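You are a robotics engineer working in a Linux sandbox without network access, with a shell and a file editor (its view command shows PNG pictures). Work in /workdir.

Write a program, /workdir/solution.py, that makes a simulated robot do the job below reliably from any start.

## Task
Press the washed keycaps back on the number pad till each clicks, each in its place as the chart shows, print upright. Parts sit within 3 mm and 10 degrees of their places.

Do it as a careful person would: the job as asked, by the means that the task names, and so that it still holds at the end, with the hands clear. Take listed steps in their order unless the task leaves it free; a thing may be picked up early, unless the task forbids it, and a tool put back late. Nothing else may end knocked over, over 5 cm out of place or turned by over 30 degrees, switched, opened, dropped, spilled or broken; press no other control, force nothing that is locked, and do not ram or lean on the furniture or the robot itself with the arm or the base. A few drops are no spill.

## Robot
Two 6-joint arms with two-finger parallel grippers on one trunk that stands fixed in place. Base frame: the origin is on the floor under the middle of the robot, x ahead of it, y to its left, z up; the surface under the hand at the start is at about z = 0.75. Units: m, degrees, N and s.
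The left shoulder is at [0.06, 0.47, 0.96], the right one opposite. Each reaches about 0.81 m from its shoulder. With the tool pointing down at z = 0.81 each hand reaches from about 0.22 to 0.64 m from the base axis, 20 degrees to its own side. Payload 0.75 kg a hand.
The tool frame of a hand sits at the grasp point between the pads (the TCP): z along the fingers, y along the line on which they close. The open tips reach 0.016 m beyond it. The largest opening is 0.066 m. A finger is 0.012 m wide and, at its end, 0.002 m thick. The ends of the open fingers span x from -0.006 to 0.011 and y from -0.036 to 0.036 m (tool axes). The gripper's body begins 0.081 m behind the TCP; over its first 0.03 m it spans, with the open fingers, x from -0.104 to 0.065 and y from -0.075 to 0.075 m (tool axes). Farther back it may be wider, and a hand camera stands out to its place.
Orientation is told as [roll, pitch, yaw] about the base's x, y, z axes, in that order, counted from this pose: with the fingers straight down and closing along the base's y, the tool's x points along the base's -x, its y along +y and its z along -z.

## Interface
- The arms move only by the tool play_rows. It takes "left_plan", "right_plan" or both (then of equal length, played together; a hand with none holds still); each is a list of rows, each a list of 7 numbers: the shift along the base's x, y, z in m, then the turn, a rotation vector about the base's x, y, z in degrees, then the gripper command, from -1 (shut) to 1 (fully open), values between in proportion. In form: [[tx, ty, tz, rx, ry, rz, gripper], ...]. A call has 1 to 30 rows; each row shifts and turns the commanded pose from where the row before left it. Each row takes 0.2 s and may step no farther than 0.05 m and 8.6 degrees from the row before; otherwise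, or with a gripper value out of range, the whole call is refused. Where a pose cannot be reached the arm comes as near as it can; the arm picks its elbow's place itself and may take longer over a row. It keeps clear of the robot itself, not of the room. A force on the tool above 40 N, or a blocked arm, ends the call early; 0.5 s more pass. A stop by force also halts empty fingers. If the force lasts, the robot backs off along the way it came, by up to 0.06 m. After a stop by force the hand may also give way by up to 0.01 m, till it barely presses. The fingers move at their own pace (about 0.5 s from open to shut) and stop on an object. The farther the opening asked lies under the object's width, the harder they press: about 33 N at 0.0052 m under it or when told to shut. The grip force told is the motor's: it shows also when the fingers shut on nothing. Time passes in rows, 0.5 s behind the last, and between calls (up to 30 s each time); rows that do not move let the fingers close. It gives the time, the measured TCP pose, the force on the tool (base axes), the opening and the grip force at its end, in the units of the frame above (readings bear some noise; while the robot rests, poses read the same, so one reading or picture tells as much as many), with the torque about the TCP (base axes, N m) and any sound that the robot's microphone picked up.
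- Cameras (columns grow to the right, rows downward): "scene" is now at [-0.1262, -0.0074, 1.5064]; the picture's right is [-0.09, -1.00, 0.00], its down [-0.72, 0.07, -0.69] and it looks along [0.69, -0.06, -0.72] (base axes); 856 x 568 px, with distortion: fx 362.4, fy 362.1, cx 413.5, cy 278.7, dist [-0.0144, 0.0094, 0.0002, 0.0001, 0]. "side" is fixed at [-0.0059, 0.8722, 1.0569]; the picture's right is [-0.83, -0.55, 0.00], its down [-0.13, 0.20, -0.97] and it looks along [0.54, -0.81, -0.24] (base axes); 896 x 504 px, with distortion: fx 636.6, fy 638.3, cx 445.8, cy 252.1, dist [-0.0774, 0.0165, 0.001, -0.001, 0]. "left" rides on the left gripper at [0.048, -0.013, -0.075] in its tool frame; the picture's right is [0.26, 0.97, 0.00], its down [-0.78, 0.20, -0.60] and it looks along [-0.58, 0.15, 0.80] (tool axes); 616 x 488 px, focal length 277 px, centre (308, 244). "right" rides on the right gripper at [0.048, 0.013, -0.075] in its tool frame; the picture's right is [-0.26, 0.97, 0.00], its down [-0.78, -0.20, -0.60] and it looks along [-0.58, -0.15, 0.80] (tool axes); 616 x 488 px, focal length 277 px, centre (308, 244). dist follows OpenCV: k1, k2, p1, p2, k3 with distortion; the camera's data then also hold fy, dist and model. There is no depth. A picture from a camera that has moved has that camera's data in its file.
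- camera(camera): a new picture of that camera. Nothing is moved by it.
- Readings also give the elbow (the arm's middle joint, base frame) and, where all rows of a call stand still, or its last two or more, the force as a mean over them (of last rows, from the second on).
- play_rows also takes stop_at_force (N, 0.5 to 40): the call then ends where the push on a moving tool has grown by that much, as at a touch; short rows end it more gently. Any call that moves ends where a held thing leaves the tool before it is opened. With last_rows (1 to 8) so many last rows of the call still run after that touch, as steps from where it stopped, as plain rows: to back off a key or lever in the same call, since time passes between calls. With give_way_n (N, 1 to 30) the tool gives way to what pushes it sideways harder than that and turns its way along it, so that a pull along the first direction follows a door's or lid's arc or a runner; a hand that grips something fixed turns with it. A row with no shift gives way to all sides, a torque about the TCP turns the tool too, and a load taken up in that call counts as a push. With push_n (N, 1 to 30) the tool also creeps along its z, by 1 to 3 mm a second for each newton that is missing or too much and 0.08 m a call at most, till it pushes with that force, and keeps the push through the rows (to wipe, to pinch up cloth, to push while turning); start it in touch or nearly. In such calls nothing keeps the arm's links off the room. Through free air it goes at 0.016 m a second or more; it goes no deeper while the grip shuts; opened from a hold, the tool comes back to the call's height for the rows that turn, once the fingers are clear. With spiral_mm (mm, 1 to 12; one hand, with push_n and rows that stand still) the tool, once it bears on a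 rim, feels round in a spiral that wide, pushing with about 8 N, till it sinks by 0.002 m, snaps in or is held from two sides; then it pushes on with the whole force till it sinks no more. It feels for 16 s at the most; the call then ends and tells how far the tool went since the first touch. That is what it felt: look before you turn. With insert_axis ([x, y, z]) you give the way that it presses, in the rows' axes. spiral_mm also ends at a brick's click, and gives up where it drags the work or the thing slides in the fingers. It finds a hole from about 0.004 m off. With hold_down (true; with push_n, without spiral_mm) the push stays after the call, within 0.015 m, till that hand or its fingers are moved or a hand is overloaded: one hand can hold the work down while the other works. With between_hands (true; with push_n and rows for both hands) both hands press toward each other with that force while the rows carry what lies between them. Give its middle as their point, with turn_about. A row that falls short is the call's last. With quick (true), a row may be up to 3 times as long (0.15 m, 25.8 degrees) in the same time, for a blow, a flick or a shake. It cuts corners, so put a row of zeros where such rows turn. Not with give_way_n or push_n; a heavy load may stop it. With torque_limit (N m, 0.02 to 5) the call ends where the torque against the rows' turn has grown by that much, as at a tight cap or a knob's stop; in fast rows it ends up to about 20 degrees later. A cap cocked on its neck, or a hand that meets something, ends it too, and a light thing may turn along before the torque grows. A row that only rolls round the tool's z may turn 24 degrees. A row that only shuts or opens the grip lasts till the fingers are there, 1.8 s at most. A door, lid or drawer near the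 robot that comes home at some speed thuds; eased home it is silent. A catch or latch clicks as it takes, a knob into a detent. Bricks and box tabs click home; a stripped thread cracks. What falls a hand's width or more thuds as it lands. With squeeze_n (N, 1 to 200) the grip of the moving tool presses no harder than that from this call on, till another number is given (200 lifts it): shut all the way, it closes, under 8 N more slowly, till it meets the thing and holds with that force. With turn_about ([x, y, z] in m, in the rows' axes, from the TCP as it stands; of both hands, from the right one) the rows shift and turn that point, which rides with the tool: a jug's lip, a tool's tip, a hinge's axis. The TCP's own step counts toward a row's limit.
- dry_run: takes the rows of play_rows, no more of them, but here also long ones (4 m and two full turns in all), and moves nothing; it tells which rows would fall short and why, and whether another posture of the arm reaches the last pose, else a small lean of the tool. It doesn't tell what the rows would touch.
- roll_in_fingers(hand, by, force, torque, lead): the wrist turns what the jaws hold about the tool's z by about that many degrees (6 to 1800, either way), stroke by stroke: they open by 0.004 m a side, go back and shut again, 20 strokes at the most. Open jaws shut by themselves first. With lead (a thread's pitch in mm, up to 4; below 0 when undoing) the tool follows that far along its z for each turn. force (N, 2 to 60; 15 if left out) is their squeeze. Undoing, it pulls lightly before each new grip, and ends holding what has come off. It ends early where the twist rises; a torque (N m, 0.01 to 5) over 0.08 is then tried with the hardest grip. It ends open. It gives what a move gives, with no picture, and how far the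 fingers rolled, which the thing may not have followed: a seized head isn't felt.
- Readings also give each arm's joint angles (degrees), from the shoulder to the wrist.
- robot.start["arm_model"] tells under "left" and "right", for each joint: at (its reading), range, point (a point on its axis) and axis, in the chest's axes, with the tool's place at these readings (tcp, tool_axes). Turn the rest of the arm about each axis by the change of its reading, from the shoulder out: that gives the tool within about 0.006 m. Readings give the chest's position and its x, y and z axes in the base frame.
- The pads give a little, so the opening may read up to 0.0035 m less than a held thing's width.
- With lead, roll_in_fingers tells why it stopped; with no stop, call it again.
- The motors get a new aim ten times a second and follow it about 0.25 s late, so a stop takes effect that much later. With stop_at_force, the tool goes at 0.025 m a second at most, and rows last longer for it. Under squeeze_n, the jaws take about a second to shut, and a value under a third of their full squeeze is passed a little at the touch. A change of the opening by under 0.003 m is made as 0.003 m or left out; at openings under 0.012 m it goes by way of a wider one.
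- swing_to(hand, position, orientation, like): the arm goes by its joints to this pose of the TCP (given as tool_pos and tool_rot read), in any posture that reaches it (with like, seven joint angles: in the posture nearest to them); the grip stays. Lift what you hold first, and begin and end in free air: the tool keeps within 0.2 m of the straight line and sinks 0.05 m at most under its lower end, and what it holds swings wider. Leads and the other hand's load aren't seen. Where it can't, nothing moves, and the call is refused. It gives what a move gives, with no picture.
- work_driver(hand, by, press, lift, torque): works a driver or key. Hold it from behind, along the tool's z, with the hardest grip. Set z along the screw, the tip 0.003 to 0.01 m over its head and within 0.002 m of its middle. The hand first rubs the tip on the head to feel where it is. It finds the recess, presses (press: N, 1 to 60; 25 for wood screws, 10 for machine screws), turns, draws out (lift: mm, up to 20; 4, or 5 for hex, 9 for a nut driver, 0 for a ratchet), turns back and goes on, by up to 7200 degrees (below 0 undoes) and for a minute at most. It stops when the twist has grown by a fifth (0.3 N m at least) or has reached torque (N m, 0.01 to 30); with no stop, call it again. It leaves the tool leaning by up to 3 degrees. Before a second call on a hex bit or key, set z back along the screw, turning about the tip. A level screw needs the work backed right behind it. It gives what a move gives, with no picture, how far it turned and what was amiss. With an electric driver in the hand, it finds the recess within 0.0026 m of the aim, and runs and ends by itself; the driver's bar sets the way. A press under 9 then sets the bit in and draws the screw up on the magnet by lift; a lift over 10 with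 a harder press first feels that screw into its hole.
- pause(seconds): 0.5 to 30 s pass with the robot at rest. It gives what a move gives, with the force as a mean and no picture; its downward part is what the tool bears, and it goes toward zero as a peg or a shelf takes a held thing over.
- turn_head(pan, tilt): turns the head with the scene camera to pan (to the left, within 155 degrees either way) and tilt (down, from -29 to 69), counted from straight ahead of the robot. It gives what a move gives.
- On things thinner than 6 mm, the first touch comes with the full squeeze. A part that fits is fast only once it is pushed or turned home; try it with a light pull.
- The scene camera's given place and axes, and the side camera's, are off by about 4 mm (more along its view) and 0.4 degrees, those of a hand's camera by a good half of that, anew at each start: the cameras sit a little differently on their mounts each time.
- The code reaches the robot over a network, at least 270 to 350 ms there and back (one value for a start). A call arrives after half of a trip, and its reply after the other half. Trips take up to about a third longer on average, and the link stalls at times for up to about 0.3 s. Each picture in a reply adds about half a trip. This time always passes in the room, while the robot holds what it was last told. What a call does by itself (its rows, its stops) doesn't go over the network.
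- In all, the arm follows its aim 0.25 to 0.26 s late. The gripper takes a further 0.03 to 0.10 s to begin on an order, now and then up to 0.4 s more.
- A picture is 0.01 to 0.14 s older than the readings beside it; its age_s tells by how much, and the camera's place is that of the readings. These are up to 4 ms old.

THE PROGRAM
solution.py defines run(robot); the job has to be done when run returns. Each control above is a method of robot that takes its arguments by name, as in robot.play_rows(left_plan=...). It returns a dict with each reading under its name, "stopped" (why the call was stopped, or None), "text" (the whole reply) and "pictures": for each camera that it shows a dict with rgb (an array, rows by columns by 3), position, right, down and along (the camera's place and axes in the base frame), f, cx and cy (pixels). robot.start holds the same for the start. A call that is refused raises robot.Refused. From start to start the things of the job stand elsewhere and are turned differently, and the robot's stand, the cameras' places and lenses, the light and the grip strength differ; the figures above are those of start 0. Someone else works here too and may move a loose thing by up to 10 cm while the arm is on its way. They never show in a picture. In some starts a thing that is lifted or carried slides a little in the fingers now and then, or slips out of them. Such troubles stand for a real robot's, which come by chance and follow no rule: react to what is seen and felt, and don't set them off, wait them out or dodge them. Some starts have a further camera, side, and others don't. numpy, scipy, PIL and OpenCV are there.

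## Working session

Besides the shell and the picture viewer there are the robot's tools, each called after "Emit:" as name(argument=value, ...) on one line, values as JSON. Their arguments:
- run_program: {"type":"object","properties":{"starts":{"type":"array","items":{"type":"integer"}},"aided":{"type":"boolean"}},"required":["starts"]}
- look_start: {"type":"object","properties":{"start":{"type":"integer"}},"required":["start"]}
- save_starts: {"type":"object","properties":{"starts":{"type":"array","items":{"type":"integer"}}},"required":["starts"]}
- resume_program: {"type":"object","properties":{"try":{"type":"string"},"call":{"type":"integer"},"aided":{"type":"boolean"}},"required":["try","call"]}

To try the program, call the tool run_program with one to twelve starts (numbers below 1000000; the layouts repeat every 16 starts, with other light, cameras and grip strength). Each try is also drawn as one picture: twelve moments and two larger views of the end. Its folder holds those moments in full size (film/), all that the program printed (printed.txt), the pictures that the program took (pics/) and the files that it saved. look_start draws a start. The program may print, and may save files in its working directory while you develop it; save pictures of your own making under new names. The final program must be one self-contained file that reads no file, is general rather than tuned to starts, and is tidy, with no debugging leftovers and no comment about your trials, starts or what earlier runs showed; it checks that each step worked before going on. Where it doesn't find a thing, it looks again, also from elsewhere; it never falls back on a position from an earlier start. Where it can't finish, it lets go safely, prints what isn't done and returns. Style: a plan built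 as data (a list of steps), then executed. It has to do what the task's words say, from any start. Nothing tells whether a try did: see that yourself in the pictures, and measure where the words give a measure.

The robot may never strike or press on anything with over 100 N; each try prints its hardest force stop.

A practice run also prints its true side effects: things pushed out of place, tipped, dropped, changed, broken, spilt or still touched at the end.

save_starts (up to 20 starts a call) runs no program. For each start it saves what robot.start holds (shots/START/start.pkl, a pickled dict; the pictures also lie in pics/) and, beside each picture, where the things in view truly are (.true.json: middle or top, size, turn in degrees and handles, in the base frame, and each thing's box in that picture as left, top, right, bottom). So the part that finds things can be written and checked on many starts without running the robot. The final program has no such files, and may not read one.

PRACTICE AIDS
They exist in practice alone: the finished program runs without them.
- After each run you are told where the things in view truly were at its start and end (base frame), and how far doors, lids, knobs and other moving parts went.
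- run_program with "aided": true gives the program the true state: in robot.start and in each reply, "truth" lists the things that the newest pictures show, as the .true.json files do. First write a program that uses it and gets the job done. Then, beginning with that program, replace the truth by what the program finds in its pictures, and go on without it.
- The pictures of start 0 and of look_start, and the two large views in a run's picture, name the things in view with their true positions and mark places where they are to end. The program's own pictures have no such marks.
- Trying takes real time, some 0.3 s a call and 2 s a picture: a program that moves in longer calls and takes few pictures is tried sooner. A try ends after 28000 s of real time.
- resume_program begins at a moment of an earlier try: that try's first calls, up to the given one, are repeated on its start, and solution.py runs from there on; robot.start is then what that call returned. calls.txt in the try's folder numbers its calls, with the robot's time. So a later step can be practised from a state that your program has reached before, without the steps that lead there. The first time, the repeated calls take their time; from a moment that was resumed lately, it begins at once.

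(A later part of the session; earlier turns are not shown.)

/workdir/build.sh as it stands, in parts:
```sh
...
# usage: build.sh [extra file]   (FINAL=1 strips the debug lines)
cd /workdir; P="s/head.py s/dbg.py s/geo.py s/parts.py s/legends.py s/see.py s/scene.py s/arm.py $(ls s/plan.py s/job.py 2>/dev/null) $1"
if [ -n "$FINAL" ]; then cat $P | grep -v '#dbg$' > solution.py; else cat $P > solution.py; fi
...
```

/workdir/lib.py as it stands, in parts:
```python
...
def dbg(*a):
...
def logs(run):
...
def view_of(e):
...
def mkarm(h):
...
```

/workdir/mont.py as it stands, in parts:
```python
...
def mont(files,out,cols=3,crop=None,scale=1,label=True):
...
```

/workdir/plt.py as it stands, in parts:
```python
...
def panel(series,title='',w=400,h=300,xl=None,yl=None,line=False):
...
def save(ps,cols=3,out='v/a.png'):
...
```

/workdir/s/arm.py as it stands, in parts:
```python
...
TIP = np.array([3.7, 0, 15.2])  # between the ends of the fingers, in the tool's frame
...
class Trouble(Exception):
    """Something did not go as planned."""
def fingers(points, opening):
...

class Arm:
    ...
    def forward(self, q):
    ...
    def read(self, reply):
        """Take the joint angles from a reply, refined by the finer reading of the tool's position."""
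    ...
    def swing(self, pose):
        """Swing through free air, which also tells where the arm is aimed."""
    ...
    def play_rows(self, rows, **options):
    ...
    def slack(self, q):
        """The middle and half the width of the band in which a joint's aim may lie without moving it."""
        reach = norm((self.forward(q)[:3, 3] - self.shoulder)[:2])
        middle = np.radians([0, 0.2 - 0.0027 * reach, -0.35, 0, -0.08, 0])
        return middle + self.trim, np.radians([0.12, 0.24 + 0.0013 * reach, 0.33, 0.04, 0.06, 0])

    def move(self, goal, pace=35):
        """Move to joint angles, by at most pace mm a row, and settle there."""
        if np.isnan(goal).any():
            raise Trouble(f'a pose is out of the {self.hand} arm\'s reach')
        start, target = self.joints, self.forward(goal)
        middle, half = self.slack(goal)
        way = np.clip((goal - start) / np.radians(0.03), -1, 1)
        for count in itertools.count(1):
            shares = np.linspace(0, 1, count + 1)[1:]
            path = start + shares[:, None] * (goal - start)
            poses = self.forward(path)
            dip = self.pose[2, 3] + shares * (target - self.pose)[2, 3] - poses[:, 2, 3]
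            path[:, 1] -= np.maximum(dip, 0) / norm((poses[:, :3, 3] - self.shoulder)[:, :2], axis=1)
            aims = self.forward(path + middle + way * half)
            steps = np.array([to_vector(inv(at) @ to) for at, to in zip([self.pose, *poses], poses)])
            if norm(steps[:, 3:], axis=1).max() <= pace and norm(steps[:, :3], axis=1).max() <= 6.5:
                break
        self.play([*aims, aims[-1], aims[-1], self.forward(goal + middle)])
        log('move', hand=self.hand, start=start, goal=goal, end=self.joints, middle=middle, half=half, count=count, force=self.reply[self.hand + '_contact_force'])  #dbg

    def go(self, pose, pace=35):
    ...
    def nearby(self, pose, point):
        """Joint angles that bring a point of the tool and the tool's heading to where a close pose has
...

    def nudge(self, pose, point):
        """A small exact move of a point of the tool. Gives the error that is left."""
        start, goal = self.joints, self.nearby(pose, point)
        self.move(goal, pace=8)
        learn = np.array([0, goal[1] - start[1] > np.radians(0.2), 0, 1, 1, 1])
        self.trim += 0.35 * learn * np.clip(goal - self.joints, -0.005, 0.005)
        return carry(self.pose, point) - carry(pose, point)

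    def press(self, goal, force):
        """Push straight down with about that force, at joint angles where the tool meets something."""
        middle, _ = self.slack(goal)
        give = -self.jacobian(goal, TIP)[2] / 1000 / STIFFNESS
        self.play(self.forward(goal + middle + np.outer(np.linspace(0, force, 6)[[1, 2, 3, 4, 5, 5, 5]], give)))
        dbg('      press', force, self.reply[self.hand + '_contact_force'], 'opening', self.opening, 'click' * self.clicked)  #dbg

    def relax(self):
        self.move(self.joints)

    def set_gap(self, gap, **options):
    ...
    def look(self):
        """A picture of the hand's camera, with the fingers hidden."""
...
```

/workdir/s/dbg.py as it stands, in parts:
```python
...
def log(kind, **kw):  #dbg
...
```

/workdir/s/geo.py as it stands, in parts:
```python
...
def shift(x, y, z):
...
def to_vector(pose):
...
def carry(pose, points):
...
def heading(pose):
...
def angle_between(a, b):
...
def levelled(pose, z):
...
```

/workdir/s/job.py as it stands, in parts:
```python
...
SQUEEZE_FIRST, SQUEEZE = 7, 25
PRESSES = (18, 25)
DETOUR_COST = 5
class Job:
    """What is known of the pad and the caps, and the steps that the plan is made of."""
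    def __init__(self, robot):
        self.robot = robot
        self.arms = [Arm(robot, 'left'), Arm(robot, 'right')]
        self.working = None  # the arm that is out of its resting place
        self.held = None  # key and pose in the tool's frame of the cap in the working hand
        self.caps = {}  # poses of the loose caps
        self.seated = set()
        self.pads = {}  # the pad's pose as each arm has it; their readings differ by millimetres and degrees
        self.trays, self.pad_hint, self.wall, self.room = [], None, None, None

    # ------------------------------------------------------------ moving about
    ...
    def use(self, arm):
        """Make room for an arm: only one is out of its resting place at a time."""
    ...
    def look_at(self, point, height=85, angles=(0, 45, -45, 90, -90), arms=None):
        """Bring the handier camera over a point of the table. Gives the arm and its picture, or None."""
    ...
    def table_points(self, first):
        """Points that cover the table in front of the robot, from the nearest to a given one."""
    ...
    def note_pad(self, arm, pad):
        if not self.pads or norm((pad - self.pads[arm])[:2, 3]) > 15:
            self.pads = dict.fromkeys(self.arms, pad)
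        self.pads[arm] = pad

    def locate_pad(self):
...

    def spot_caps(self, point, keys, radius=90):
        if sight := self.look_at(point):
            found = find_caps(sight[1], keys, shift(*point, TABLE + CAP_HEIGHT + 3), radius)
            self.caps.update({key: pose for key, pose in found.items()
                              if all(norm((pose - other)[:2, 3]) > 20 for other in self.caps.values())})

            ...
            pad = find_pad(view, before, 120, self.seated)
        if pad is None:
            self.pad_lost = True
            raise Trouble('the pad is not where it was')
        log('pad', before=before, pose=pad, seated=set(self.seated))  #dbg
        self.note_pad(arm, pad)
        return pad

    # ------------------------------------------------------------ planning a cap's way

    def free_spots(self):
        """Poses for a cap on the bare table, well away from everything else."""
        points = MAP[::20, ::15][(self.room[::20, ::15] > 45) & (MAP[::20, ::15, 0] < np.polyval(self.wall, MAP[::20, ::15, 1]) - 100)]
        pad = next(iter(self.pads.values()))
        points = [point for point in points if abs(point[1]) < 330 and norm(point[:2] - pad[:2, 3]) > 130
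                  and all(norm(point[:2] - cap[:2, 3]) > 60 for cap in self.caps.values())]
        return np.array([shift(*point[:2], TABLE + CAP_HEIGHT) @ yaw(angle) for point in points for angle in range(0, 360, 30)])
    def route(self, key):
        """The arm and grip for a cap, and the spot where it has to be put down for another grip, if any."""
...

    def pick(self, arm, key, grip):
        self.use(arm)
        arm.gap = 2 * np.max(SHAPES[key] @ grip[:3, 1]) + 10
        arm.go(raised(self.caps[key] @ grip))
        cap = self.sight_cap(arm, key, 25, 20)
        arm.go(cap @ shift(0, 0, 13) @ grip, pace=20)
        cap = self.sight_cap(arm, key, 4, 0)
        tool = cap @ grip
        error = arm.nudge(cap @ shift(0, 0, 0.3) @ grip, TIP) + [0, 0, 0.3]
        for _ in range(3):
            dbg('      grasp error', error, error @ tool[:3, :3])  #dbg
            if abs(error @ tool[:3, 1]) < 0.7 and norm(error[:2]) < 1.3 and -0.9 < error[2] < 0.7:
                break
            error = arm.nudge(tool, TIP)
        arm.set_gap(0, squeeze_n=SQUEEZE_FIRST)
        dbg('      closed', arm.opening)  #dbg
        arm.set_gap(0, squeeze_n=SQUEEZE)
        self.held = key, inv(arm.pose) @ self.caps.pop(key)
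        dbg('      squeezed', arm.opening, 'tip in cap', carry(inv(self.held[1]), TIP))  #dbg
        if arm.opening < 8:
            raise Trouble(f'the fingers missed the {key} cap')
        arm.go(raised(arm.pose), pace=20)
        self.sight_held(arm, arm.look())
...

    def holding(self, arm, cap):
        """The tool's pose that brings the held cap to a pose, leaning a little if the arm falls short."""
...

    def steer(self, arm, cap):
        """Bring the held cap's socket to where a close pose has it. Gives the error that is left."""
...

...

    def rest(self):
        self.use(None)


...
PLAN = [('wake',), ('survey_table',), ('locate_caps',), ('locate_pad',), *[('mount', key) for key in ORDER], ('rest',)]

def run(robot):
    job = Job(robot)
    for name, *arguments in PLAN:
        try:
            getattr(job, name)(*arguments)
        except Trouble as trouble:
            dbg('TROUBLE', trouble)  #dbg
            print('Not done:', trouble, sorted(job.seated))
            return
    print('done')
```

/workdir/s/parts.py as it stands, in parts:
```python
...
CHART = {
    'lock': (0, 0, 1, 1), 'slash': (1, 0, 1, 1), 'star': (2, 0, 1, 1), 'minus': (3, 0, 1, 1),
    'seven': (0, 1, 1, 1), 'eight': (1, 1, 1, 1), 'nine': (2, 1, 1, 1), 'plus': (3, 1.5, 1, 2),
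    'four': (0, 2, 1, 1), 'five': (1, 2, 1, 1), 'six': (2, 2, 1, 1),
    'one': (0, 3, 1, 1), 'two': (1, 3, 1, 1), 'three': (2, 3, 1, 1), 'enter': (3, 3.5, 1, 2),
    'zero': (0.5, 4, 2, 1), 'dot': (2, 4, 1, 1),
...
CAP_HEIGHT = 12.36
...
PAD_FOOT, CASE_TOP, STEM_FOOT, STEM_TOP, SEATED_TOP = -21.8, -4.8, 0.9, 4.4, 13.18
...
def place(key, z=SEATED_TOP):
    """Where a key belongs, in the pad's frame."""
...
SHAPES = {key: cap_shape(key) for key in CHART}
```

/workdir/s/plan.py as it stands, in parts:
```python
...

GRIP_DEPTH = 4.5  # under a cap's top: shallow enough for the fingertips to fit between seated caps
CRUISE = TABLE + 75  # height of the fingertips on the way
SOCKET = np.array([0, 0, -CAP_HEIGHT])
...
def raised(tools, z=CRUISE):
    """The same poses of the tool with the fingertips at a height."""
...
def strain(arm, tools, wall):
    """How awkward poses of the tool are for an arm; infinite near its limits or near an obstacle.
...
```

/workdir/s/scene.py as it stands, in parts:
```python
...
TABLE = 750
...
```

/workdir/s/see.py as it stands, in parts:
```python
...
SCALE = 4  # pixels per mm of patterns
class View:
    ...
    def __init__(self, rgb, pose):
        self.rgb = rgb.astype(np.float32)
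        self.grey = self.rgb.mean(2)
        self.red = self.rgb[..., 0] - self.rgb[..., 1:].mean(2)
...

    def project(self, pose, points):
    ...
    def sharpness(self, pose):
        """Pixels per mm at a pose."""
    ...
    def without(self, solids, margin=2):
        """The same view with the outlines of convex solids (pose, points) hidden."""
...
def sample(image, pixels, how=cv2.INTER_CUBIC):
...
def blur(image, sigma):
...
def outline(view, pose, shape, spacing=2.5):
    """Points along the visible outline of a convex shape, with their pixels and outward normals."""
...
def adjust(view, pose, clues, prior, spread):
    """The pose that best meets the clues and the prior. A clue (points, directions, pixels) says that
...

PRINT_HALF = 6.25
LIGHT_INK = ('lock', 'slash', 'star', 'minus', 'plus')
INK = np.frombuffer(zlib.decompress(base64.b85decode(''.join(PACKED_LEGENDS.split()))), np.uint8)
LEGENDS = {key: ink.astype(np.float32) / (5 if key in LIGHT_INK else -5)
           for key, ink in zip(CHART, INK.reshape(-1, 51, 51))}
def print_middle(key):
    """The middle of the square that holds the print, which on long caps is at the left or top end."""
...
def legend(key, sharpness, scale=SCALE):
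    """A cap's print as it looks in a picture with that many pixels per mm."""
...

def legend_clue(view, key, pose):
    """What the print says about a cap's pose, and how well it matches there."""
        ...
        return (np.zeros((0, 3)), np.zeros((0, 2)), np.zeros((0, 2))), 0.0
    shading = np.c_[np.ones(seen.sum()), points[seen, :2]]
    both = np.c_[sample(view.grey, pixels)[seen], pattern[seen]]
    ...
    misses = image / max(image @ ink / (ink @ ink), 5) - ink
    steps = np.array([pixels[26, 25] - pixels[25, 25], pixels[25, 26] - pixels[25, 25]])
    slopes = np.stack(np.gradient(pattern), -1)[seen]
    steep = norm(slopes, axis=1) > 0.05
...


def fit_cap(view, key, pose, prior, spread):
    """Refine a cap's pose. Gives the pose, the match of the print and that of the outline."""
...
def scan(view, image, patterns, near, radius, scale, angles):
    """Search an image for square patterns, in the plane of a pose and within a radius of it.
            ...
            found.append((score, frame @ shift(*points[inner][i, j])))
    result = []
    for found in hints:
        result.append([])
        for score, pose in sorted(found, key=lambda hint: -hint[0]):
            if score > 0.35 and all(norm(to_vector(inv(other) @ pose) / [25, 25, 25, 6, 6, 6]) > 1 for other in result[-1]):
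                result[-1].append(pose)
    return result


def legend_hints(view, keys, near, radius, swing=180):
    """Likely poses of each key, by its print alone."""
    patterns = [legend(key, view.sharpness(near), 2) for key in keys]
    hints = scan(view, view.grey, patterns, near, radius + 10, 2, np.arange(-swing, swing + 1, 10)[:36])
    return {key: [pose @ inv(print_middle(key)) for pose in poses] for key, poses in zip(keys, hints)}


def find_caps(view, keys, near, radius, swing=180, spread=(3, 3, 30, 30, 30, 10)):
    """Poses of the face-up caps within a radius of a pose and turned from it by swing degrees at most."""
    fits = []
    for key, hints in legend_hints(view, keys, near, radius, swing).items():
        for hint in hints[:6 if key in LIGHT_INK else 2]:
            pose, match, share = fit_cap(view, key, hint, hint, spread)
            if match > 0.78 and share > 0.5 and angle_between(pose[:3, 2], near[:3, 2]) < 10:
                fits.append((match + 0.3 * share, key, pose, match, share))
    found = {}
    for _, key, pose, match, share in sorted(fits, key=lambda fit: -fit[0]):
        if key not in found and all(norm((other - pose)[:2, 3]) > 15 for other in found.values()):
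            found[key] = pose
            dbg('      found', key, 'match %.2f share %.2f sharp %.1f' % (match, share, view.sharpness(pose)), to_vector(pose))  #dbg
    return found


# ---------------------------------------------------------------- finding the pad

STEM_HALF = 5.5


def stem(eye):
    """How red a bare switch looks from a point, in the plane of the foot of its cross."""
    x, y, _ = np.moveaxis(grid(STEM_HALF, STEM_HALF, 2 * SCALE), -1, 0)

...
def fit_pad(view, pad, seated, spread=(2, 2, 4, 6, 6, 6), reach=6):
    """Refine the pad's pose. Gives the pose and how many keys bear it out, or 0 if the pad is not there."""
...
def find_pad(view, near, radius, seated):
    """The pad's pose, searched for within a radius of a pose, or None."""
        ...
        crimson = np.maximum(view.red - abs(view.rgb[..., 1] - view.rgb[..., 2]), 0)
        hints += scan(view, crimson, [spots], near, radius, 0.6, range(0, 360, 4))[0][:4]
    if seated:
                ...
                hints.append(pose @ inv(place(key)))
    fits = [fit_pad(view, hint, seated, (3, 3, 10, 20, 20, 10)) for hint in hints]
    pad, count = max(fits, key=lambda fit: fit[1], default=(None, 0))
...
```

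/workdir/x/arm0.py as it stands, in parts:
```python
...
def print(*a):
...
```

```bash
cd /workdir; cut -c1-170 runs/020_start0/dbg.txt | tail -n +151; cat > t5.py <<'E'
exec(open('lib.py').read()); ims=[]; run=sys.argv[1]; want=[int(a) for a in sys.argv[2:]]
n=0
for e in logs(run):
    if e['kind']=='look': n+=1; look=e
    if e['kind']=='held' and n in want:
        v=view_of(look); c=v.project(e['pose'],np.array([0,0,-4.])).astype(int); S=3; R=55
        im=cv2.resize(v.rgb.astype(np.uint8)[c[1]-R:c[1]+R,c[0]-R:c[0]+R,::-1],None,fx=S,fy=S,interpolation=cv2.INTER_CUBIC)
        pts,px,nn=outline(v,e['pose'],SHAPES[e['key']])
        for q in px: cv2.circle(im,tuple(np.round((q-c+R+.5)*S-.5).astype(int)),1,(0,255,0),-1)
        cv2.putText(im,str(n),(3,14),0,.5,(0,255,255)); ims.append(im)
mont(ims,'v/a.png',4)
E
python3 t5.py 020_start0 13 14 15 22 32 33 35 37
```

```text
      pad 8 of 8 score 0.98 miss 0.07 edge 1.00/84 [ 0.06  0.02 -0.11  0.02 -0.02  0.28]
    over [-0.57 -0.55  1.47] [-3.14 -0.03  0.18]
      steer [-0.98 -0.29 -0.07]
      steer [-0.63 -0.64 -0.15]
      steer [-0.98 -0.46 -0.29]
    look 37 left t=387
      held eight match 0.83 share 0.84 [ 2.49 -0.74 -0.64 -0.21  1.06 -1.75] opening 15.6
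      pad 7 of 7 score 0.98 miss 0.10 edge 1.00/84 [-0.05  0.02  0.13 -0.29  0.45  0.01]
    over [-0.53  0.37 -0.62] [-0.44 -1.05 -0.76]
      steer [0.1  0.4  1.19]
    look 38 left t=392
      held eight match 0.78 share 0.56 [-4.37  2.29  0.57  0.42 -1.86  3.3 ] opening 15.6
      pad 8 of 8 score 0.98 miss 0.07 edge 1.00/84 [ 0.    0.01 -0.04  0.    0.07 -0.15]
    over [-0.2  -2.43  6.21] [-4.98  0.9   0.5 ]
      steer [-0.45 -0.33  2.03]
      steer [-0.41 -0.25  1.94]
      steer [-0.18 -0.46  2.13]
    look 39 left t=403
      held eight match 0.82 share 0.45 [-3.19  0.14  0.01  0.17 -1.79  2.77] opening 15.6
      pad 9 of 9 score 0.97 miss 0.07 edge 1.00/85 [ 0.02 -0.09 -0.04 -0.02 -0.05  0.  ]
    over [ 0.08 -2.69  6.6 ] [-7.47  1.02 -0.11]
      steer [-0.24 -2.71  5.02]
      steer [ 0.29 -2.78  4.84]
      steer [ 0.26 -2.6   4.91]
TROUBLE the eight cap does not line up with its stem
```

View /workdir/v/a.png

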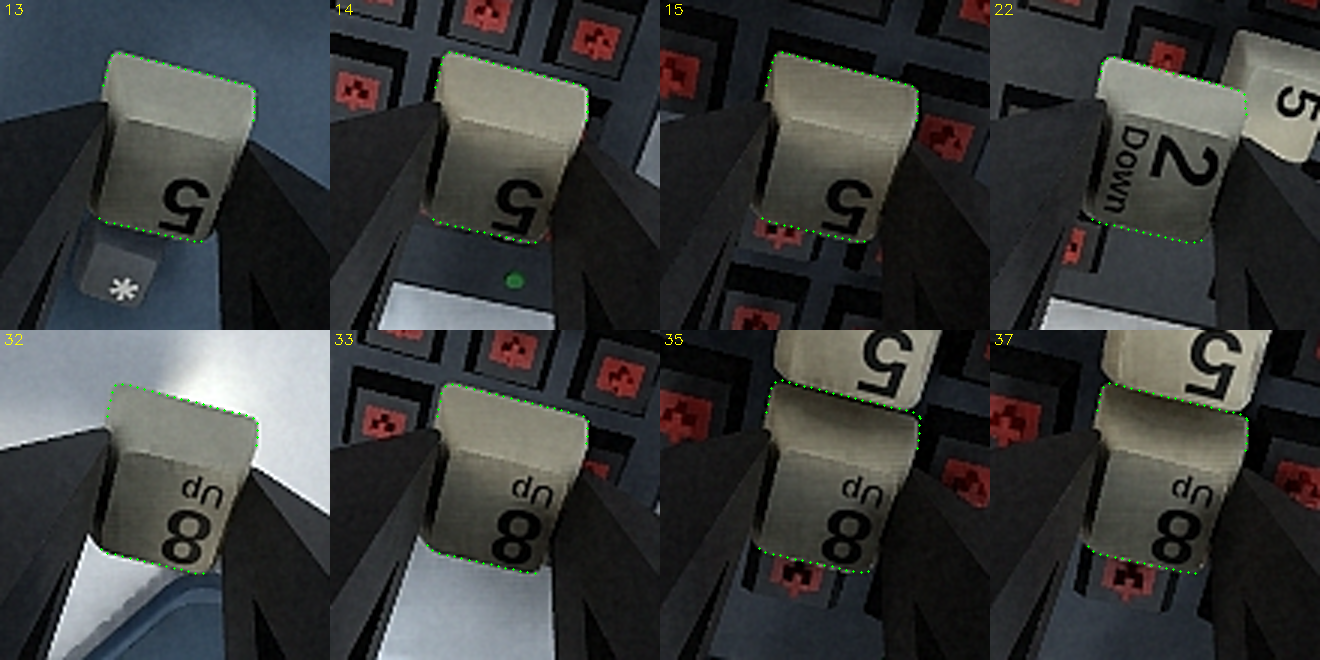

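```bash
cd /workdir; cat > a2.py <<'E'
exec(open('lib.py').read()); A={h:mkarm(h) for h in('left','right')}
from plt import panel,save
runs=sys.argv[1:]; S={}
for run in runs:
    for e in logs(run):
        if e['kind']!='move': continue
        a=A[e['hand']]; d=np.degrees(e['goal']-e['start']); way=np.clip(d/.03,-1,1); aim=np.degrees(e['goal']+e['middle']+way*e['half']); off=aim-np.degrees(e['end'])
        r=norm((a.forward(e['goal'])[:3,3]-a.shoulder)[:2]); S.setdefault((run,e['hand']),[]).append([r,*d,*off,*np.degrees(e['end']-e['goal'])])
S={k:np.array(v) for k,v in S.items()}; P=[]
f=lambda sel,x,y:[(s[sel(s),x],s[sel(s),y]) for s in S.values()]
P.append(panel(f(lambda s:s[:,2]>.25,0,8),'q2 fall edge vs r',yl=(-1.2,.8)))
P.append(panel(f(lambda s:(s[:,2]>.05)&(s[:,2]<5),2,8),'q2 fall edge vs step',yl=(-1.2,.8)))
P.append(panel(f(lambda s:s[:,2]<-.25,0,8),'q2 rise edge vs r',yl=(-3,-.5)))
P.append(panel(f(lambda s:s[:,3]>.5,0,9),'q3 + edge vs r',yl=(-1,1)))
P.append(panel(f(lambda s:s[:,3]<-.5,0,9),'q3 - edge vs r',yl=(-1.6,.4)))
P.append(panel(f(lambda s:abs(s[:,1])>.3,1,7),'q1 off vs step',xl=(-10,10),yl=(-.5,.5)))
for j in(3,4,5): P.append(panel(f(lambda s:s[:,0]>0,1+j,7+j),'q%d off vs step'%(j+1),xl=(-2,2),yl=(-.7,.7)))
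save(P,3)
E
python3 a2.py 020_start0 019_start0 019_start19 019_start39
```

```text
(no output)
```

View /workdir/v/a.png

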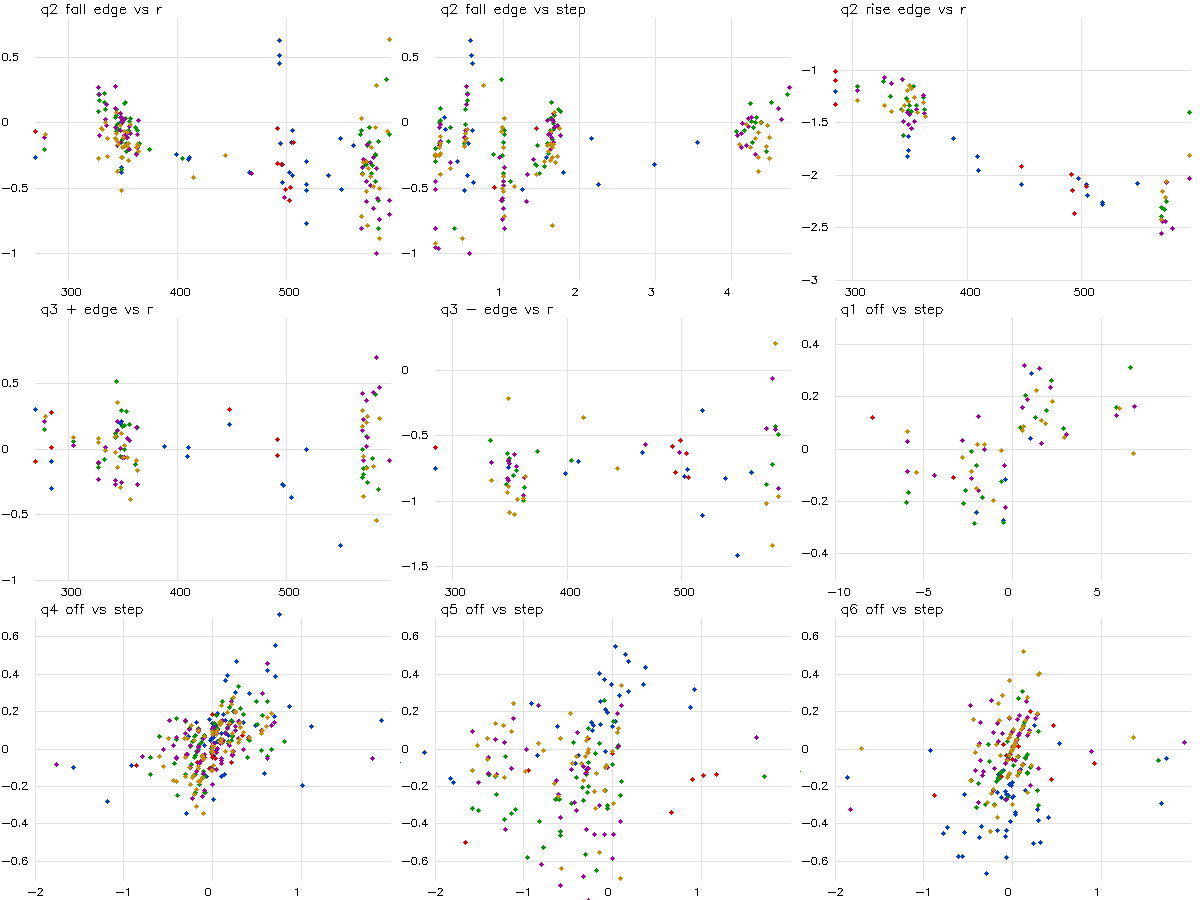

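```bash
cd /workdir; python3 - <<'E'
import re
def sub(f,a,b):
    s=open(f).read(); assert a in s,(f,a); open(f,'w').write(s.replace(a,b))
def between(f,a,b,new):
    s=open(f).read(); i=s.index(a); j=s.index(b,i) if b else len(s); open(f,'w').write(s[:i]+new+s[j:])
open('ed.py','w').write('''def sub(f,a,b):
    s=open(f).read(); assert a in s,(f,a); open(f,'w').write(s.replace(a,b))
def between(f,a,b,new):
    s=open(f).read(); i=s.index(a); j=s.index(b,i+1) if b else len(s); open(f,'w').write(s[:i]+new+s[j:])
''')
f='s/see.py'
sub(f,"self.grey = self.rgb.mean(2)","self.grey = self.rgb @ np.float32([0.5, 0.3, 0.2])")
sub(f,"ink.astype(np.float32) / (5 if key in LIGHT_INK else -5)","ink.astype(np.float32) * (0.25 if key in LIGHT_INK else -0.16)")
between(f,"    shading = np.c_","    steps = np.array","""    image, ink = evened(sample(view.grey, pixels), seen), evened(1 + pattern, seen)
    match = image @ ink / np.sqrt((image @ image + 1e-4 * len(image)) * (ink @ ink))
    contrast = abs(pattern).max()
    misses = (image / max(image @ ink / (ink @ ink), 0.2) - ink) / contrast
""")
sub(f,"slopes = np.stack(np.gradient(pattern), -1)[seen]","slopes = np.stack(np.gradient(pattern / contrast / blur(1 + pattern, SHADE)), -1)[seen]")
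sub(f,"def legend_clue(",'''def evened(patch, seen):
    """The seen pixels of a patch, with the shadows taken out."""
    weights = seen.astype(np.float32)
    return (patch * blur(weights, SHADE) / (blur(patch * weights, SHADE) + 1e-6) - 1)[seen]


def legend_clue(''')
sub(f,"PRINT_HALF = 6.25\n","PRINT_HALF = 6.25\nSHADE = 1.2 * SCALE  # shadows change more slowly than over this many pixels\n")
between(f,"    result = []\n    for found in hints","# ---------------------------------------------------------------- finding the pad",'''    result = []
    for found in hints:
        result.append([])
        for score, pose in sorted(found, key=lambda hint: -hint[0])[:20]:
            if score > 0.35 and all(norm(to_vector(inv(other) @ pose) / [25, 25, 25, 6, 6, 6]) > 1 for _, other in result[-1]):
                result[-1].append((score, pose))
    return result


def legend_hints(view, keys, near, radius, swing=180):
    """Likely keys and their poses by the print alone, the best first."""
    patterns = [legend(key, view.sharpness(near), 2) for key in keys]
    found = scan(view, view.grey, patterns, near, radius + 10, 2, np.arange(-swing, swing + 1, 10)[:36])
    hints = [(score, key, pose @ inv(print_middle(key)))
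             for key, poses in zip(keys, found) for score, pose in poses[:6 if key in LIGHT_INK else 2]]
    return [(key, pose) for _, key, pose in sorted(hints, key=lambda hint: -hint[0])]


def find_caps(view, keys, near, radius, swing=180, spread=(3, 3, 30, 30, 30, 10)):
    """Poses of the face-up caps within a radius of a pose and turned from it by swing degrees at most."""
    fits = []
    for key, hint in legend_hints(view, keys, near, radius, swing):
        if any(quality > 1.2 and (key == other or norm((pose - hint)[:2, 3]) < 15) for quality, other, pose, _, _ in fits):
            continue
        pose, match, share = fit_cap(view, key, hint, hint, spread)
        if match > 0.72 and share > 0.5 and angle_between(pose[:3, 2], near[:3, 2]) < 4 * spread[0]:
            fits.append((match + 0.3 * share, key, pose, match, share))
    found = {}
    for _, key, pose, match, share in sorted(fits, key=lambda fit: -fit[0]):
        if key not in found and all(norm((other - pose)[:2, 3]) > 15 for other in found.values()):
            found[key] = pose
            dbg('      found', key, 'match %.2f share %.2f sharp %.1f' % (match, share, view.sharpness(pose)), to_vector(pose))  #dbg
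    return found


def fit_print(view, key, pose, spread):
    """Refine a cap's pose by its print alone. Gives the pose and the match."""
    prior = pose
    for _ in range(5):
        ink, match = legend_clue(view, key, pose)
        pose = adjust(view, pose, [ink], prior, spread)
    return pose, match


''')
between(f,"        hints += scan(","    fits = [fit_pad",'''        hints += [pose for _, pose in scan(view, crimson, [spots], near, radius, 0.6, range(0, 360, 4))[0][:4]]
    if seated:
        boldest = sorted(seated, key=lambda key: (key in LIGHT_INK, -abs(LEGENDS[key]).sum()))[:6]
        for key, pose in legend_hints(view, boldest, near @ shift(0, 0, SEATED_TOP), radius + 45)[:6]:
            hints.append(fit_print(view, key, pose, (1, 1, 20, 20, 20, 5))[0] @ inv(place(key)))
''')
f='s/arm.py'
sub(f,"[0, 0.2 - 0.0027 * reach, -0.35, 0, -0.08, 0]","[0, 0.25 - 0.0029 * reach, -0.35, 0, -0.05, 0]")
sub(f,"[0.12, 0.24 + 0.0013 * reach, 0.3, 0.04, 0.04, 0]".replace("0.3, 0.04, 0.04","0.33, 0.04, 0.06"),"[0.15, 0.2 + 0.0013 * reach, 0.38, 0.1, 0.1, 0.06]")
sub(f,"np.radians(0.03), -1, 1)","np.radians(0.06), -1, 1)")
between(f,"    def nudge(","    def press(",'''    def nudge(self, pose, point, free=True):
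        """A small exact move of a point of the tool. Gives the error that is left. Moves through free air
        also teach how this arm's joints sag."""
        start, goal = self.joints, self.nearby(pose, point)
        self.move(goal, pace=8)
        moved = np.array([0, goal[1] - start[1] > np.radians(0.2), 0, 1, 1, 1])
        self.trim += 0.2 * free * moved * np.clip(goal - self.joints, -0.005, 0.005)
        return carry(self.pose, point) - carry(pose, point)

''')
sub(f,"    def relax(self):",'''    def get_clear(self):
        """After a call that ended early: rise, and find out again where the arm is aimed."""
        self.play_rows([[0, 0, 0.01, 0, 0, 0]] * 2 + [[0, 0, 0.03, 0, 0, 0]] * 4)
        self.swing(shift(0, 0, 20) @ self.pose)

    def relax(self):''')
sub('s/plan.py',"GRIP_DEPTH = 4.5","GRIP_DEPTH = 4.0")
f='s/job.py'
sub(f,"PRESSES = (18, 25)","PRESSES = (22, 29)")
sub(f,"self.trays, self.pad_hint, self.wall, self.room = [], None, None, None","self.trays, self.pad_hint, self.wall, self.room = [], None, None, None\n        self.last_seen, self.pad_lost = {}, False")
between(f,"    def spot_caps(","    # ------------------------------------------------------------ planning",'''    def loose(self):
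        return [key for key in CHART if key not in self.seated]

    def note_caps(self, found):
        self.caps = {key: pose for key, pose in self.caps.items()
                     if all(norm((pose - other)[:2, 3]) > 20 for other in found.values())} | found
        self.last_seen.update({key: pose[:2, 3] for key, pose in found.items()})

    def spot_caps(self, point, radius):
        if sight := self.look_at(point):
            self.note_caps(find_caps(sight[1], self.loose(), shift(*point, TABLE + CAP_HEIGHT + 3), radius))

    def locate_caps(self):
        """Read the caps on the trays."""
        for tray in self.trays:
            for corner in tray:
                if len(self.caps) < len(self.loose()):
                    self.spot_caps(tray.mean(0) + 0.33 * (corner - tray.mean(0)), 80)
        dbg('CAPS', len(self.caps))  #dbg

    def search(self, key):
        """Look for a cap all over the table, starting where it was last."""
        for point in self.table_points(self.last_seen.get(key, self.trays[0].mean(0))):
            self.spot_caps(point, 110)
            if key in self.caps:
                return
        raise Trouble(f'the {key} cap is not to be found')

    def sight_cap(self, arm, key, close):
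        """Measure a loose cap that should lie under the hand."""
        view, near = arm.look(), self.caps.pop(key)
        found = find_caps(view, [key], near, 4, 0) if close else find_caps(view, self.loose(), near, 25)
        self.note_caps(found if key in found else find_caps(view, self.loose(), near, 110))
        if key not in found or norm(to_vector(inv(near) @ found[key]) / [30, 30, 20, 40, 40, 40]) > 1:
            raise Trouble(f'the {key} cap is not where it was')
        return found[key]

    def sight_held(self, arm, view):
        """Measure how the cap sits in the fingers."""
        key, held = self.held
        before = arm.pose @ held
        fits = [fit_cap(view, key, before, before, (3, 3, 3, 1.5, 1.5, 1.5))]
        if fits[0][1] < 0.85:
            fits += [fit_cap(view, key, hint, before, (15, 15, 15, 5, 5, 5))
                     for _, hint in legend_hints(view, [key], before, 4, 30)[:3]]
        pose, match, share = max(fits, key=lambda fit: fit[1] + 0.3 * fit[2])
        dbg('      held', key, 'match %.2f share %.2f' % (match, share), to_vector(inv(before) @ pose), 'opening', arm.opening, 'tip', carry(inv(pose) @ arm.pose, TIP))  #dbg
        log('held', key=key, before=before, pose=pose)  #dbg
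        if match < 0.65:
            raise Trouble(f'the {key} cap does not sit in the fingers as it should')
        self.held = key, inv(arm.pose) @ pose

    def has_slid(self, arm, view):
        key, held = self.held
        before = arm.pose @ held
        pose, match = fit_print(view, key, before, (0.2, 0.2, 1, 1, 1, 0.1))
        dbg('      track %.2f' % match, to_vector(inv(before) @ pose)[2:5])  #dbg
        return match < 0.65 or norm(to_vector(inv(before) @ pose)[2:5] / [2.5, 0.35, 0.35]) > 1

    def sight_pad(self, arm, view, close):
        """Measure the pad under the hand; if it is not where it was, look for it in the same picture."""
        before = self.pads[arm]
        if self.held:
            view = view.without([(arm.pose @ self.held[1], SHAPES[self.held[0]])])
        pad, count = fit_pad(view, before, self.seated, *([(0.7, 0.7, 1, 1.5, 1.5, 1), 3] if close else []))
        if count < (2 if close else 5):
            pad = find_pad(view, before, 120, self.seated)
        if pad is None:
            self.pad_lost = True
            raise Trouble('the pad is not where it was')
        log('pad', before=before, pose=pad, seated=set(self.seated))  #dbg
        self.note_pad(arm, pad)
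        return pad

''')
sub(f,"                    self.pads = dict.fromkeys(self.arms, pad)\n                    return","                    self.pads, self.pad_lost = dict.fromkeys(self.arms, pad), False\n                    return")
between(f,"    def pick(","    def holding(",'''    def pick(self, arm, key, grip):
        self.use(arm)
        arm.gap = 2 * np.max(SHAPES[key] @ grip[:3, 1]) + 10
        arm.go(raised(self.caps[key] @ grip))
        cap = self.sight_cap(arm, key, False)
        arm.go(cap @ shift(0, 0, 12) @ grip, pace=20)
        tool = self.sight_cap(arm, key, True) @ grip
        for _ in range(5):
            error = arm.nudge(tool, TIP)
            dbg('      grasp error', error, error @ tool[:3, :3])  #dbg
            if abs(error @ tool[:3, 1]) < 1 and norm(error[:2]) < 1.5 and abs(error[2]) < 0.9:
                break
        arm.set_gap(0, squeeze_n=SQUEEZE_FIRST)
        arm.set_gap(0, squeeze_n=SQUEEZE)
        self.held = key, inv(arm.pose) @ self.caps.pop(key)
        if arm.opening < 8:
            raise Trouble(f'the fingers missed the {key} cap')
        arm.go(raised(arm.pose), pace=20)
        self.sight_held(arm, arm.look())

''')
between(f,"    def steer(","    def rest(",'''    def steer(self, arm, cap, free=True):
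        """Bring the held cap's socket to where a close pose has it. Gives the error that is left."""
        return arm.nudge(cap @ inv(self.held[1]), carry(self.held[1], SOCKET), free)

    def let_go(self, arm, gap):
        arm.set_gap(arm.opening + gap)
        self.held = None
        arm.nudge(shift(0, 0, 10) @ arm.pose, TIP, False)
        arm.go(raised(arm.pose), pace=20)

    def put_down(self, arm, spot):
        key = self.held[0]
        arm.go(raised(self.holding(arm, spot)))
        if self.has_slid(arm, view := arm.look()):
            self.sight_held(arm, view)
        arm.go(self.holding(arm, shift(0, 0, 12) @ spot), pace=20)
        for lower in range(3, 30, 6):
            error = self.steer(arm, shift(0, 0, -lower) @ spot, False)
            dbg('      down', lower, error, arm.reply[arm.hand + '_contact_force'])  #dbg
            if error[2] > 4:
                break
        arm.relax()
        cap = arm.pose @ self.held[1]
        self.note_caps({key: levelled(cap, cap[2, 3])})
        self.let_go(arm, 10)

    def hover(self, arm, over):
        """Bring the held cap high over a place of the pad, and measure both."""
        for _ in range(3):
            arm.go(raised(self.holding(arm, self.pads[arm] @ over)))
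            if self.has_slid(arm, view := arm.look()):
                self.sight_held(arm, view)
            pad = self.sight_pad(arm, view, False)
            if norm((raised(self.holding(arm, pad @ over)) - arm.pose)[:2, 3]) < 20:
                return pad
        raise Trouble('the pad keeps moving')

    def line_up(self, arm, key):
        """Bring the held cap to just over its stem. True if it is there."""
        over = place(key, STEM_TOP + CAP_HEIGHT)
        arm.go(self.holding(arm, self.hover(arm, over) @ over @ shift(0, 0, 7)), pace=15)
        for _ in range(5):
            if self.has_slid(arm, view := arm.look()):
                return False
            pad = self.sight_pad(arm, view, True)
            off = inv(pad @ over) @ arm.pose @ self.held[1]
            x, y, z = carry(off, SOCKET) - SOCKET
            dbg('    over', np.array([x, y, z]), to_vector(off)[:3])  #dbg
            if np.hypot(x, y) < 0.75 and z < 3.5 and abs(heading(off)) < 2:
                return True
            if np.hypot(x, y) > 8:
                return False
            for _ in range(3):
                error = self.steer(arm, pad @ over @ shift(0, 0, 2))
                dbg('      steer', error)  #dbg
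                if norm(error[:2]) < 0.7 and error[2] < 1.2:
                    break
        return False

    def press_home(self, arm, key):
        """Lower the held cap on to its stem and press. True if it clicks."""
        error = self.steer(arm, self.pads[arm] @ place(key), False)
        dbg('    contact', error, arm.reply[arm.hand + '_contact_force'], arm.opening)  #dbg
        goal = arm.joints
        for force in PRESSES:
            if not arm.clicked:
                arm.press(goal, force)
                dbg('      at', carry(inv(self.pads[arm] @ place(key)) @ arm.pose @ self.held[1], SOCKET) - SOCKET)  #dbg
        clicked = arm.clicked
        arm.relax()
        return clicked

    def seat(self, arm, key):
        for _ in range(3):
            if self.line_up(arm, key) and self.press_home(arm, key):
                self.seated.add(key)
                self.let_go(arm, 3.5)
                self.sight_pad(arm, arm.look(), False)
                return
            dbg('RETRY', key)  #dbg
            arm.nudge(shift(0, 0, 10) @ arm.pose, TIP, False)
        raise Trouble(f'the {key} cap did not click')

    def mount(self, key):
        """Bring a cap from wherever it lies on to its stem."""
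        for _ in range(4):
            if self.pad_lost:
                self.locate_pad()
            if key in self.seated:
                return
            if key not in self.caps:
                self.search(key)
            arm, grip, spot = self.route(key)
            self.pick(arm, key, grip)
            if spot is None:
                self.seat(arm, key)
            else:
                self.put_down(arm, spot)
        if key not in self.seated:
            raise Trouble(f'no grip was found that brings the {key} cap to its place')

    def recover(self):
        """After trouble: get the hand clear and empty."""
        arm = self.working
        if arm is None:
            return
        if self.held:
            self.last_seen[self.held[0]] = arm.pose[:2, 3]
        if arm.aim is None:
            arm.get_clear()
        elif carry(arm.pose, TIP)[2] < CRUISE - 10:
            arm.nudge(shift(0, 0, 10) @ arm.pose, TIP, False)
            arm.go(raised(arm.pose), pace=20)
        if self.held and arm.opening > 8:
            spots = self.free_spots()
            costs = strain(arm, spots @ inv(self.held[1]), self.wall) + norm((spots - arm.pose)[:, :2, 3], axis=1) / 100
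            self.put_down(arm, spots[costs.argmin()])
        self.held = None

''')
between(f,"def run(robot)",None,'''def run(robot):
    job, troubles = Job(robot), 0
    for name, *arguments in PLAN:
        for attempt in range(3):
            try:
                getattr(job, name)(*arguments)
                break
            except Trouble as trouble:
                dbg('TROUBLE', trouble)  #dbg
                print('trouble:', trouble)
                troubles += 1
                if troubles > 3 or 'found' in str(trouble): return
                job.recover()
    print('done', len(job.seated))
''')
E
cat > t6.py <<'E'
exec(open('lib.py').read()); run=sys.argv[1]; n=0; first={}
for e in logs(run):
    if e['kind']=='look': n+=1; look=e
    if e['kind']=='held':
        v=view_of(look); k=e['key']; tag=(k,look['hand'])
        if tag not in first:
            P,m,s=fit_cap(v,k,e['before'],e['before'],(3,3,3,1.5,1.5,1.5)); first[tag]=inv(look['pose'])@P; print(n,k,'first',round(m,2),round(s,2),to_vector(inv(e['before'])@P))
        B=look['pose']@first[tag]; P,m,s=fit_cap(v,k,B,B,(3,3,3,1.5,1.5,1.5)); Q,m2=fit_print(v,k,B,(.2,.2,1,1,1,.1)); print(n,k,round(m,2),round(s,2),to_vector(inv(B)@P),round(m2,2),to_vector(inv(B)@Q)[2:5])
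E
export OMP_NUM_THREADS=1; python3 t6.py 020_start0; cat > t7.py <<'E'
exec(open('lib.py').read())
E=[e for e in logs('020_start0') if e['kind']=='look']
for e in E[2:9:2]:
    t=time.time(); c=e['pose'][:3,3]; find_caps(view_of(e),list(CHART),shift(c[0],c[1],765),80); print(time.time()-t)
for s in(19,39):
  for e in [e for e in logs(f'019_start{s}') if e['kind']=='look'][4:5]:
    t=time.time(); c=e['pose'][:3,3]; find_caps(view_of(e),list(CHART),shift(c[0],c[1],765),100); print(time.time()-t)
E
python3 t7.py
```

```text
13 five first 0.95 0.91 [-0.26 -0.43  0.16 -0.06 -0.01  0.47]
13 five 0.95 0.91 [-0.    0.    0.01 -0.    0.   -0.  ] 0.95 [0.24 0.01 0.02]
14 five 0.94 0.96 [ 0.56 -0.25 -0.4   0.04 -0.19  0.39] 0.94 [-0.16 -0.01  0.01]
15 five 0.95 0.86 [ 0.14 -0.18 -0.44  0.01 -0.05  0.14] 0.95 [-0.23 -0.    0.02]
16 five 0.94 0.86 [ 0.24 -0.14 -0.25  0.01 -0.07  0.19] 0.94 [-0.03 -0.01  0.03]
17 five 0.95 0.91 [ 0.25 -0.12 -0.3   0.02 -0.08  0.18] 0.95 [-0.11 -0.    0.02]
21 two first 0.93 0.93 [-0.42  0.21 -0.28 -0.23  0.2   0.44]
21 two 0.93 0.93 [ 0.  0. -0.  0. -0.  0.] 0.93 [-0.04 -0.02 -0.01]
22 two 0.93 0.81 [-0.26  0.07 -0.08 -0.02 -0.   -0.01] 0.93 [-0.06 -0.04 -0.01]
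23 two 0.94 0.95 [-0.21  0.01 -0.07 -0.05 -0.01  0.08] 0.94 [-0.04 -0.04 -0.01]
24 two 0.94 0.98 [-0.13  0.01  0.   -0.04 -0.01  0.05] 0.94 [ 0.02 -0.04 -0.01]
28 eight first 0.96 1.0 [-0.35  0.02 -0.16  0.71  0.73  0.75]
28 eight 0.96 1.0 [-0.01  0.01  0.01  0.01 -0.    0.01] 0.96 [-0.03  0.01 -0.01]
29 eight 0.96 1.0 [ 0.07 -0.01 -0.1  -0.16  0.05 -0.31] 0.96 [-0.1  -0.02 -0.  ]
32 eight first 0.92 0.93 [ 0.08  0.86 -0.01 -0.07 -0.16  0.65]
32 eight 0.92 0.93 [ 0.02 -0.13 -0.15 -0.01 -0.01  0.  ] 0.92 [-0.22 -0.01 -0.02]
33 eight 0.91 1.0 [ 0.05 -0.23 -0.17  0.02 -0.15  0.21] 0.91 [-0.21 -0.01 -0.07]
34 eight 0.93 0.88 [ 0.05 -0.37 -0.22  0.04 -0.23  0.36] 0.93 [-0.25 -0.   -0.07]
35 eight 0.93 0.83 [-1.45 -0.36  0.05  0.18 -0.72  1.3 ] 0.93 [-0.24 -0.   -0.07]
36 eight 0.92 0.67 [-2.68  0.54  0.28  0.32 -1.18  2.16] 0.93 [-0.22 -0.   -0.07]
37 eight 0.93 0.91 [-0.06 -0.34  0.02  0.05 -0.25  0.4 ] 0.93 [-0.18  0.01 -0.08]
38 eight 0.92 0.55 [-4.71  1.7   0.48  0.54 -2.    3.65] 0.93 [-0.2  -0.01 -0.07]
39 eight 0.93 0.91 [ 0.04 -0.31 -0.16  0.02 -0.17  0.24] 0.93 [-0.18 -0.01 -0.07]
      found nine match 0.96 share 1.00 sharp 2.1 [  0.98   2.04 167.66 402.   415.65 766.96]
      found three match 0.94 share 1.00 sharp 1.6 [  -2.39   -1.5  -177.63  466.61  417.62  764.44]
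      found plus match 0.94 share 0.96 sharp 1.4 [   0.26   -0.28 -105.13  522.    410.23  763.64]
      found lock match 0.93 share 0.79 sharp 1.7 [  -1.04    1.32 -102.33  463.94  352.88  765.46]
1.445157527923584
      found three match 0.96 share 1.00 sharp 2.2 [  -0.61   -1.29 -177.45  464.62  415.77  768.4 ]
      found five match 0.96 share 1.00 sharp 1.7 [ -2.23  -1.44 -95.72 465.55 483.85 766.61]
      found star match 0.95 share 0.82 sharp 1.7 [  -2.05   -2.28 -101.85  522.07  480.78  764.33]
1.6352035999298096
      found four match 0.97 share 1.00 sharp 1.8 [  -1.24    0.82  -86.84  440.21 -182.15  766.58]
      found minus match 0.97 share 1.00 sharp 1.6 [  -0.45    1.97  -17.83  443.81 -118.83  764.79]
      found seven match 0.96 share 1.00 sharp 2.2 [  -2.17    1.25  -97.59  383.21 -185.03  769.16]
      found slash match 0.97 share 0.85 sharp 1.9 [  -5.94    1.38  -88.57  384.37 -120.66  762.32]
      found dot match 0.91 share 1.00 sharp 1.3 [  -1.28    0.88  -95.65  496.68 -120.44  763.49]
1.3865022659301758
      found eight match 0.98 share 1.00 sharp 1.9 [  -1.63    0.98  -77.76  502.2  -240.82  766.9 ]
      found six match 0.97 share 1.00 sharp 2.2 [   0.1     1.22    3.29  443.99 -242.27  769.23]
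      found four match 0.97 share 0.98 sharp 1.7 [  -0.98    0.9   -87.77  439.92 -178.63  769.19]
      found one match 0.96 share 0.98 sharp 1.6 [  -0.74    1.46  -66.42  497.37 -177.1   765.76]
      found dot match 0.81 share 1.00 sharp 1.3 [  -1.35    1.77  -95.62  496.28 -116.8   766.16]
1.15950345993042
      found two match 0.95 share 1.00 sharp 1.9 [  5.18   1.98 -68.69 497.34 490.08 770.77]
      found nine match 0.96 share 0.97 sharp 2.0 [ -0.46  -5.42 168.36 493.44 423.5  766.84]
      found three match 0.95 share 0.94 sharp 1.9 [   0.7     5.33 -176.38  557.34  426.15  767.37]
      found star match 0.88 share 0.96 sharp 1.7 [   4.88    2.14 -101.2   613.85  491.58  771.09]
      found plus match 0.91 share 0.77 sharp 1.8 [   5.8     1.49 -103.96  612.55  419.81  766.88]
1.950869083404541
      found five match 0.96 share 1.00 sharp 1.6 [ -2.07  -2.1  -93.42 544.32 471.62 765.96]
      found nine match 0.96 share 1.00 sharp 1.9 [  0.39   3.4  170.85 483.32 398.42 769.38]
      found three match 0.95 share 1.00 sharp 1.7 [  -0.5    -3.04 -174.25  547.11  403.74  767.87]
1.886110782623291
```

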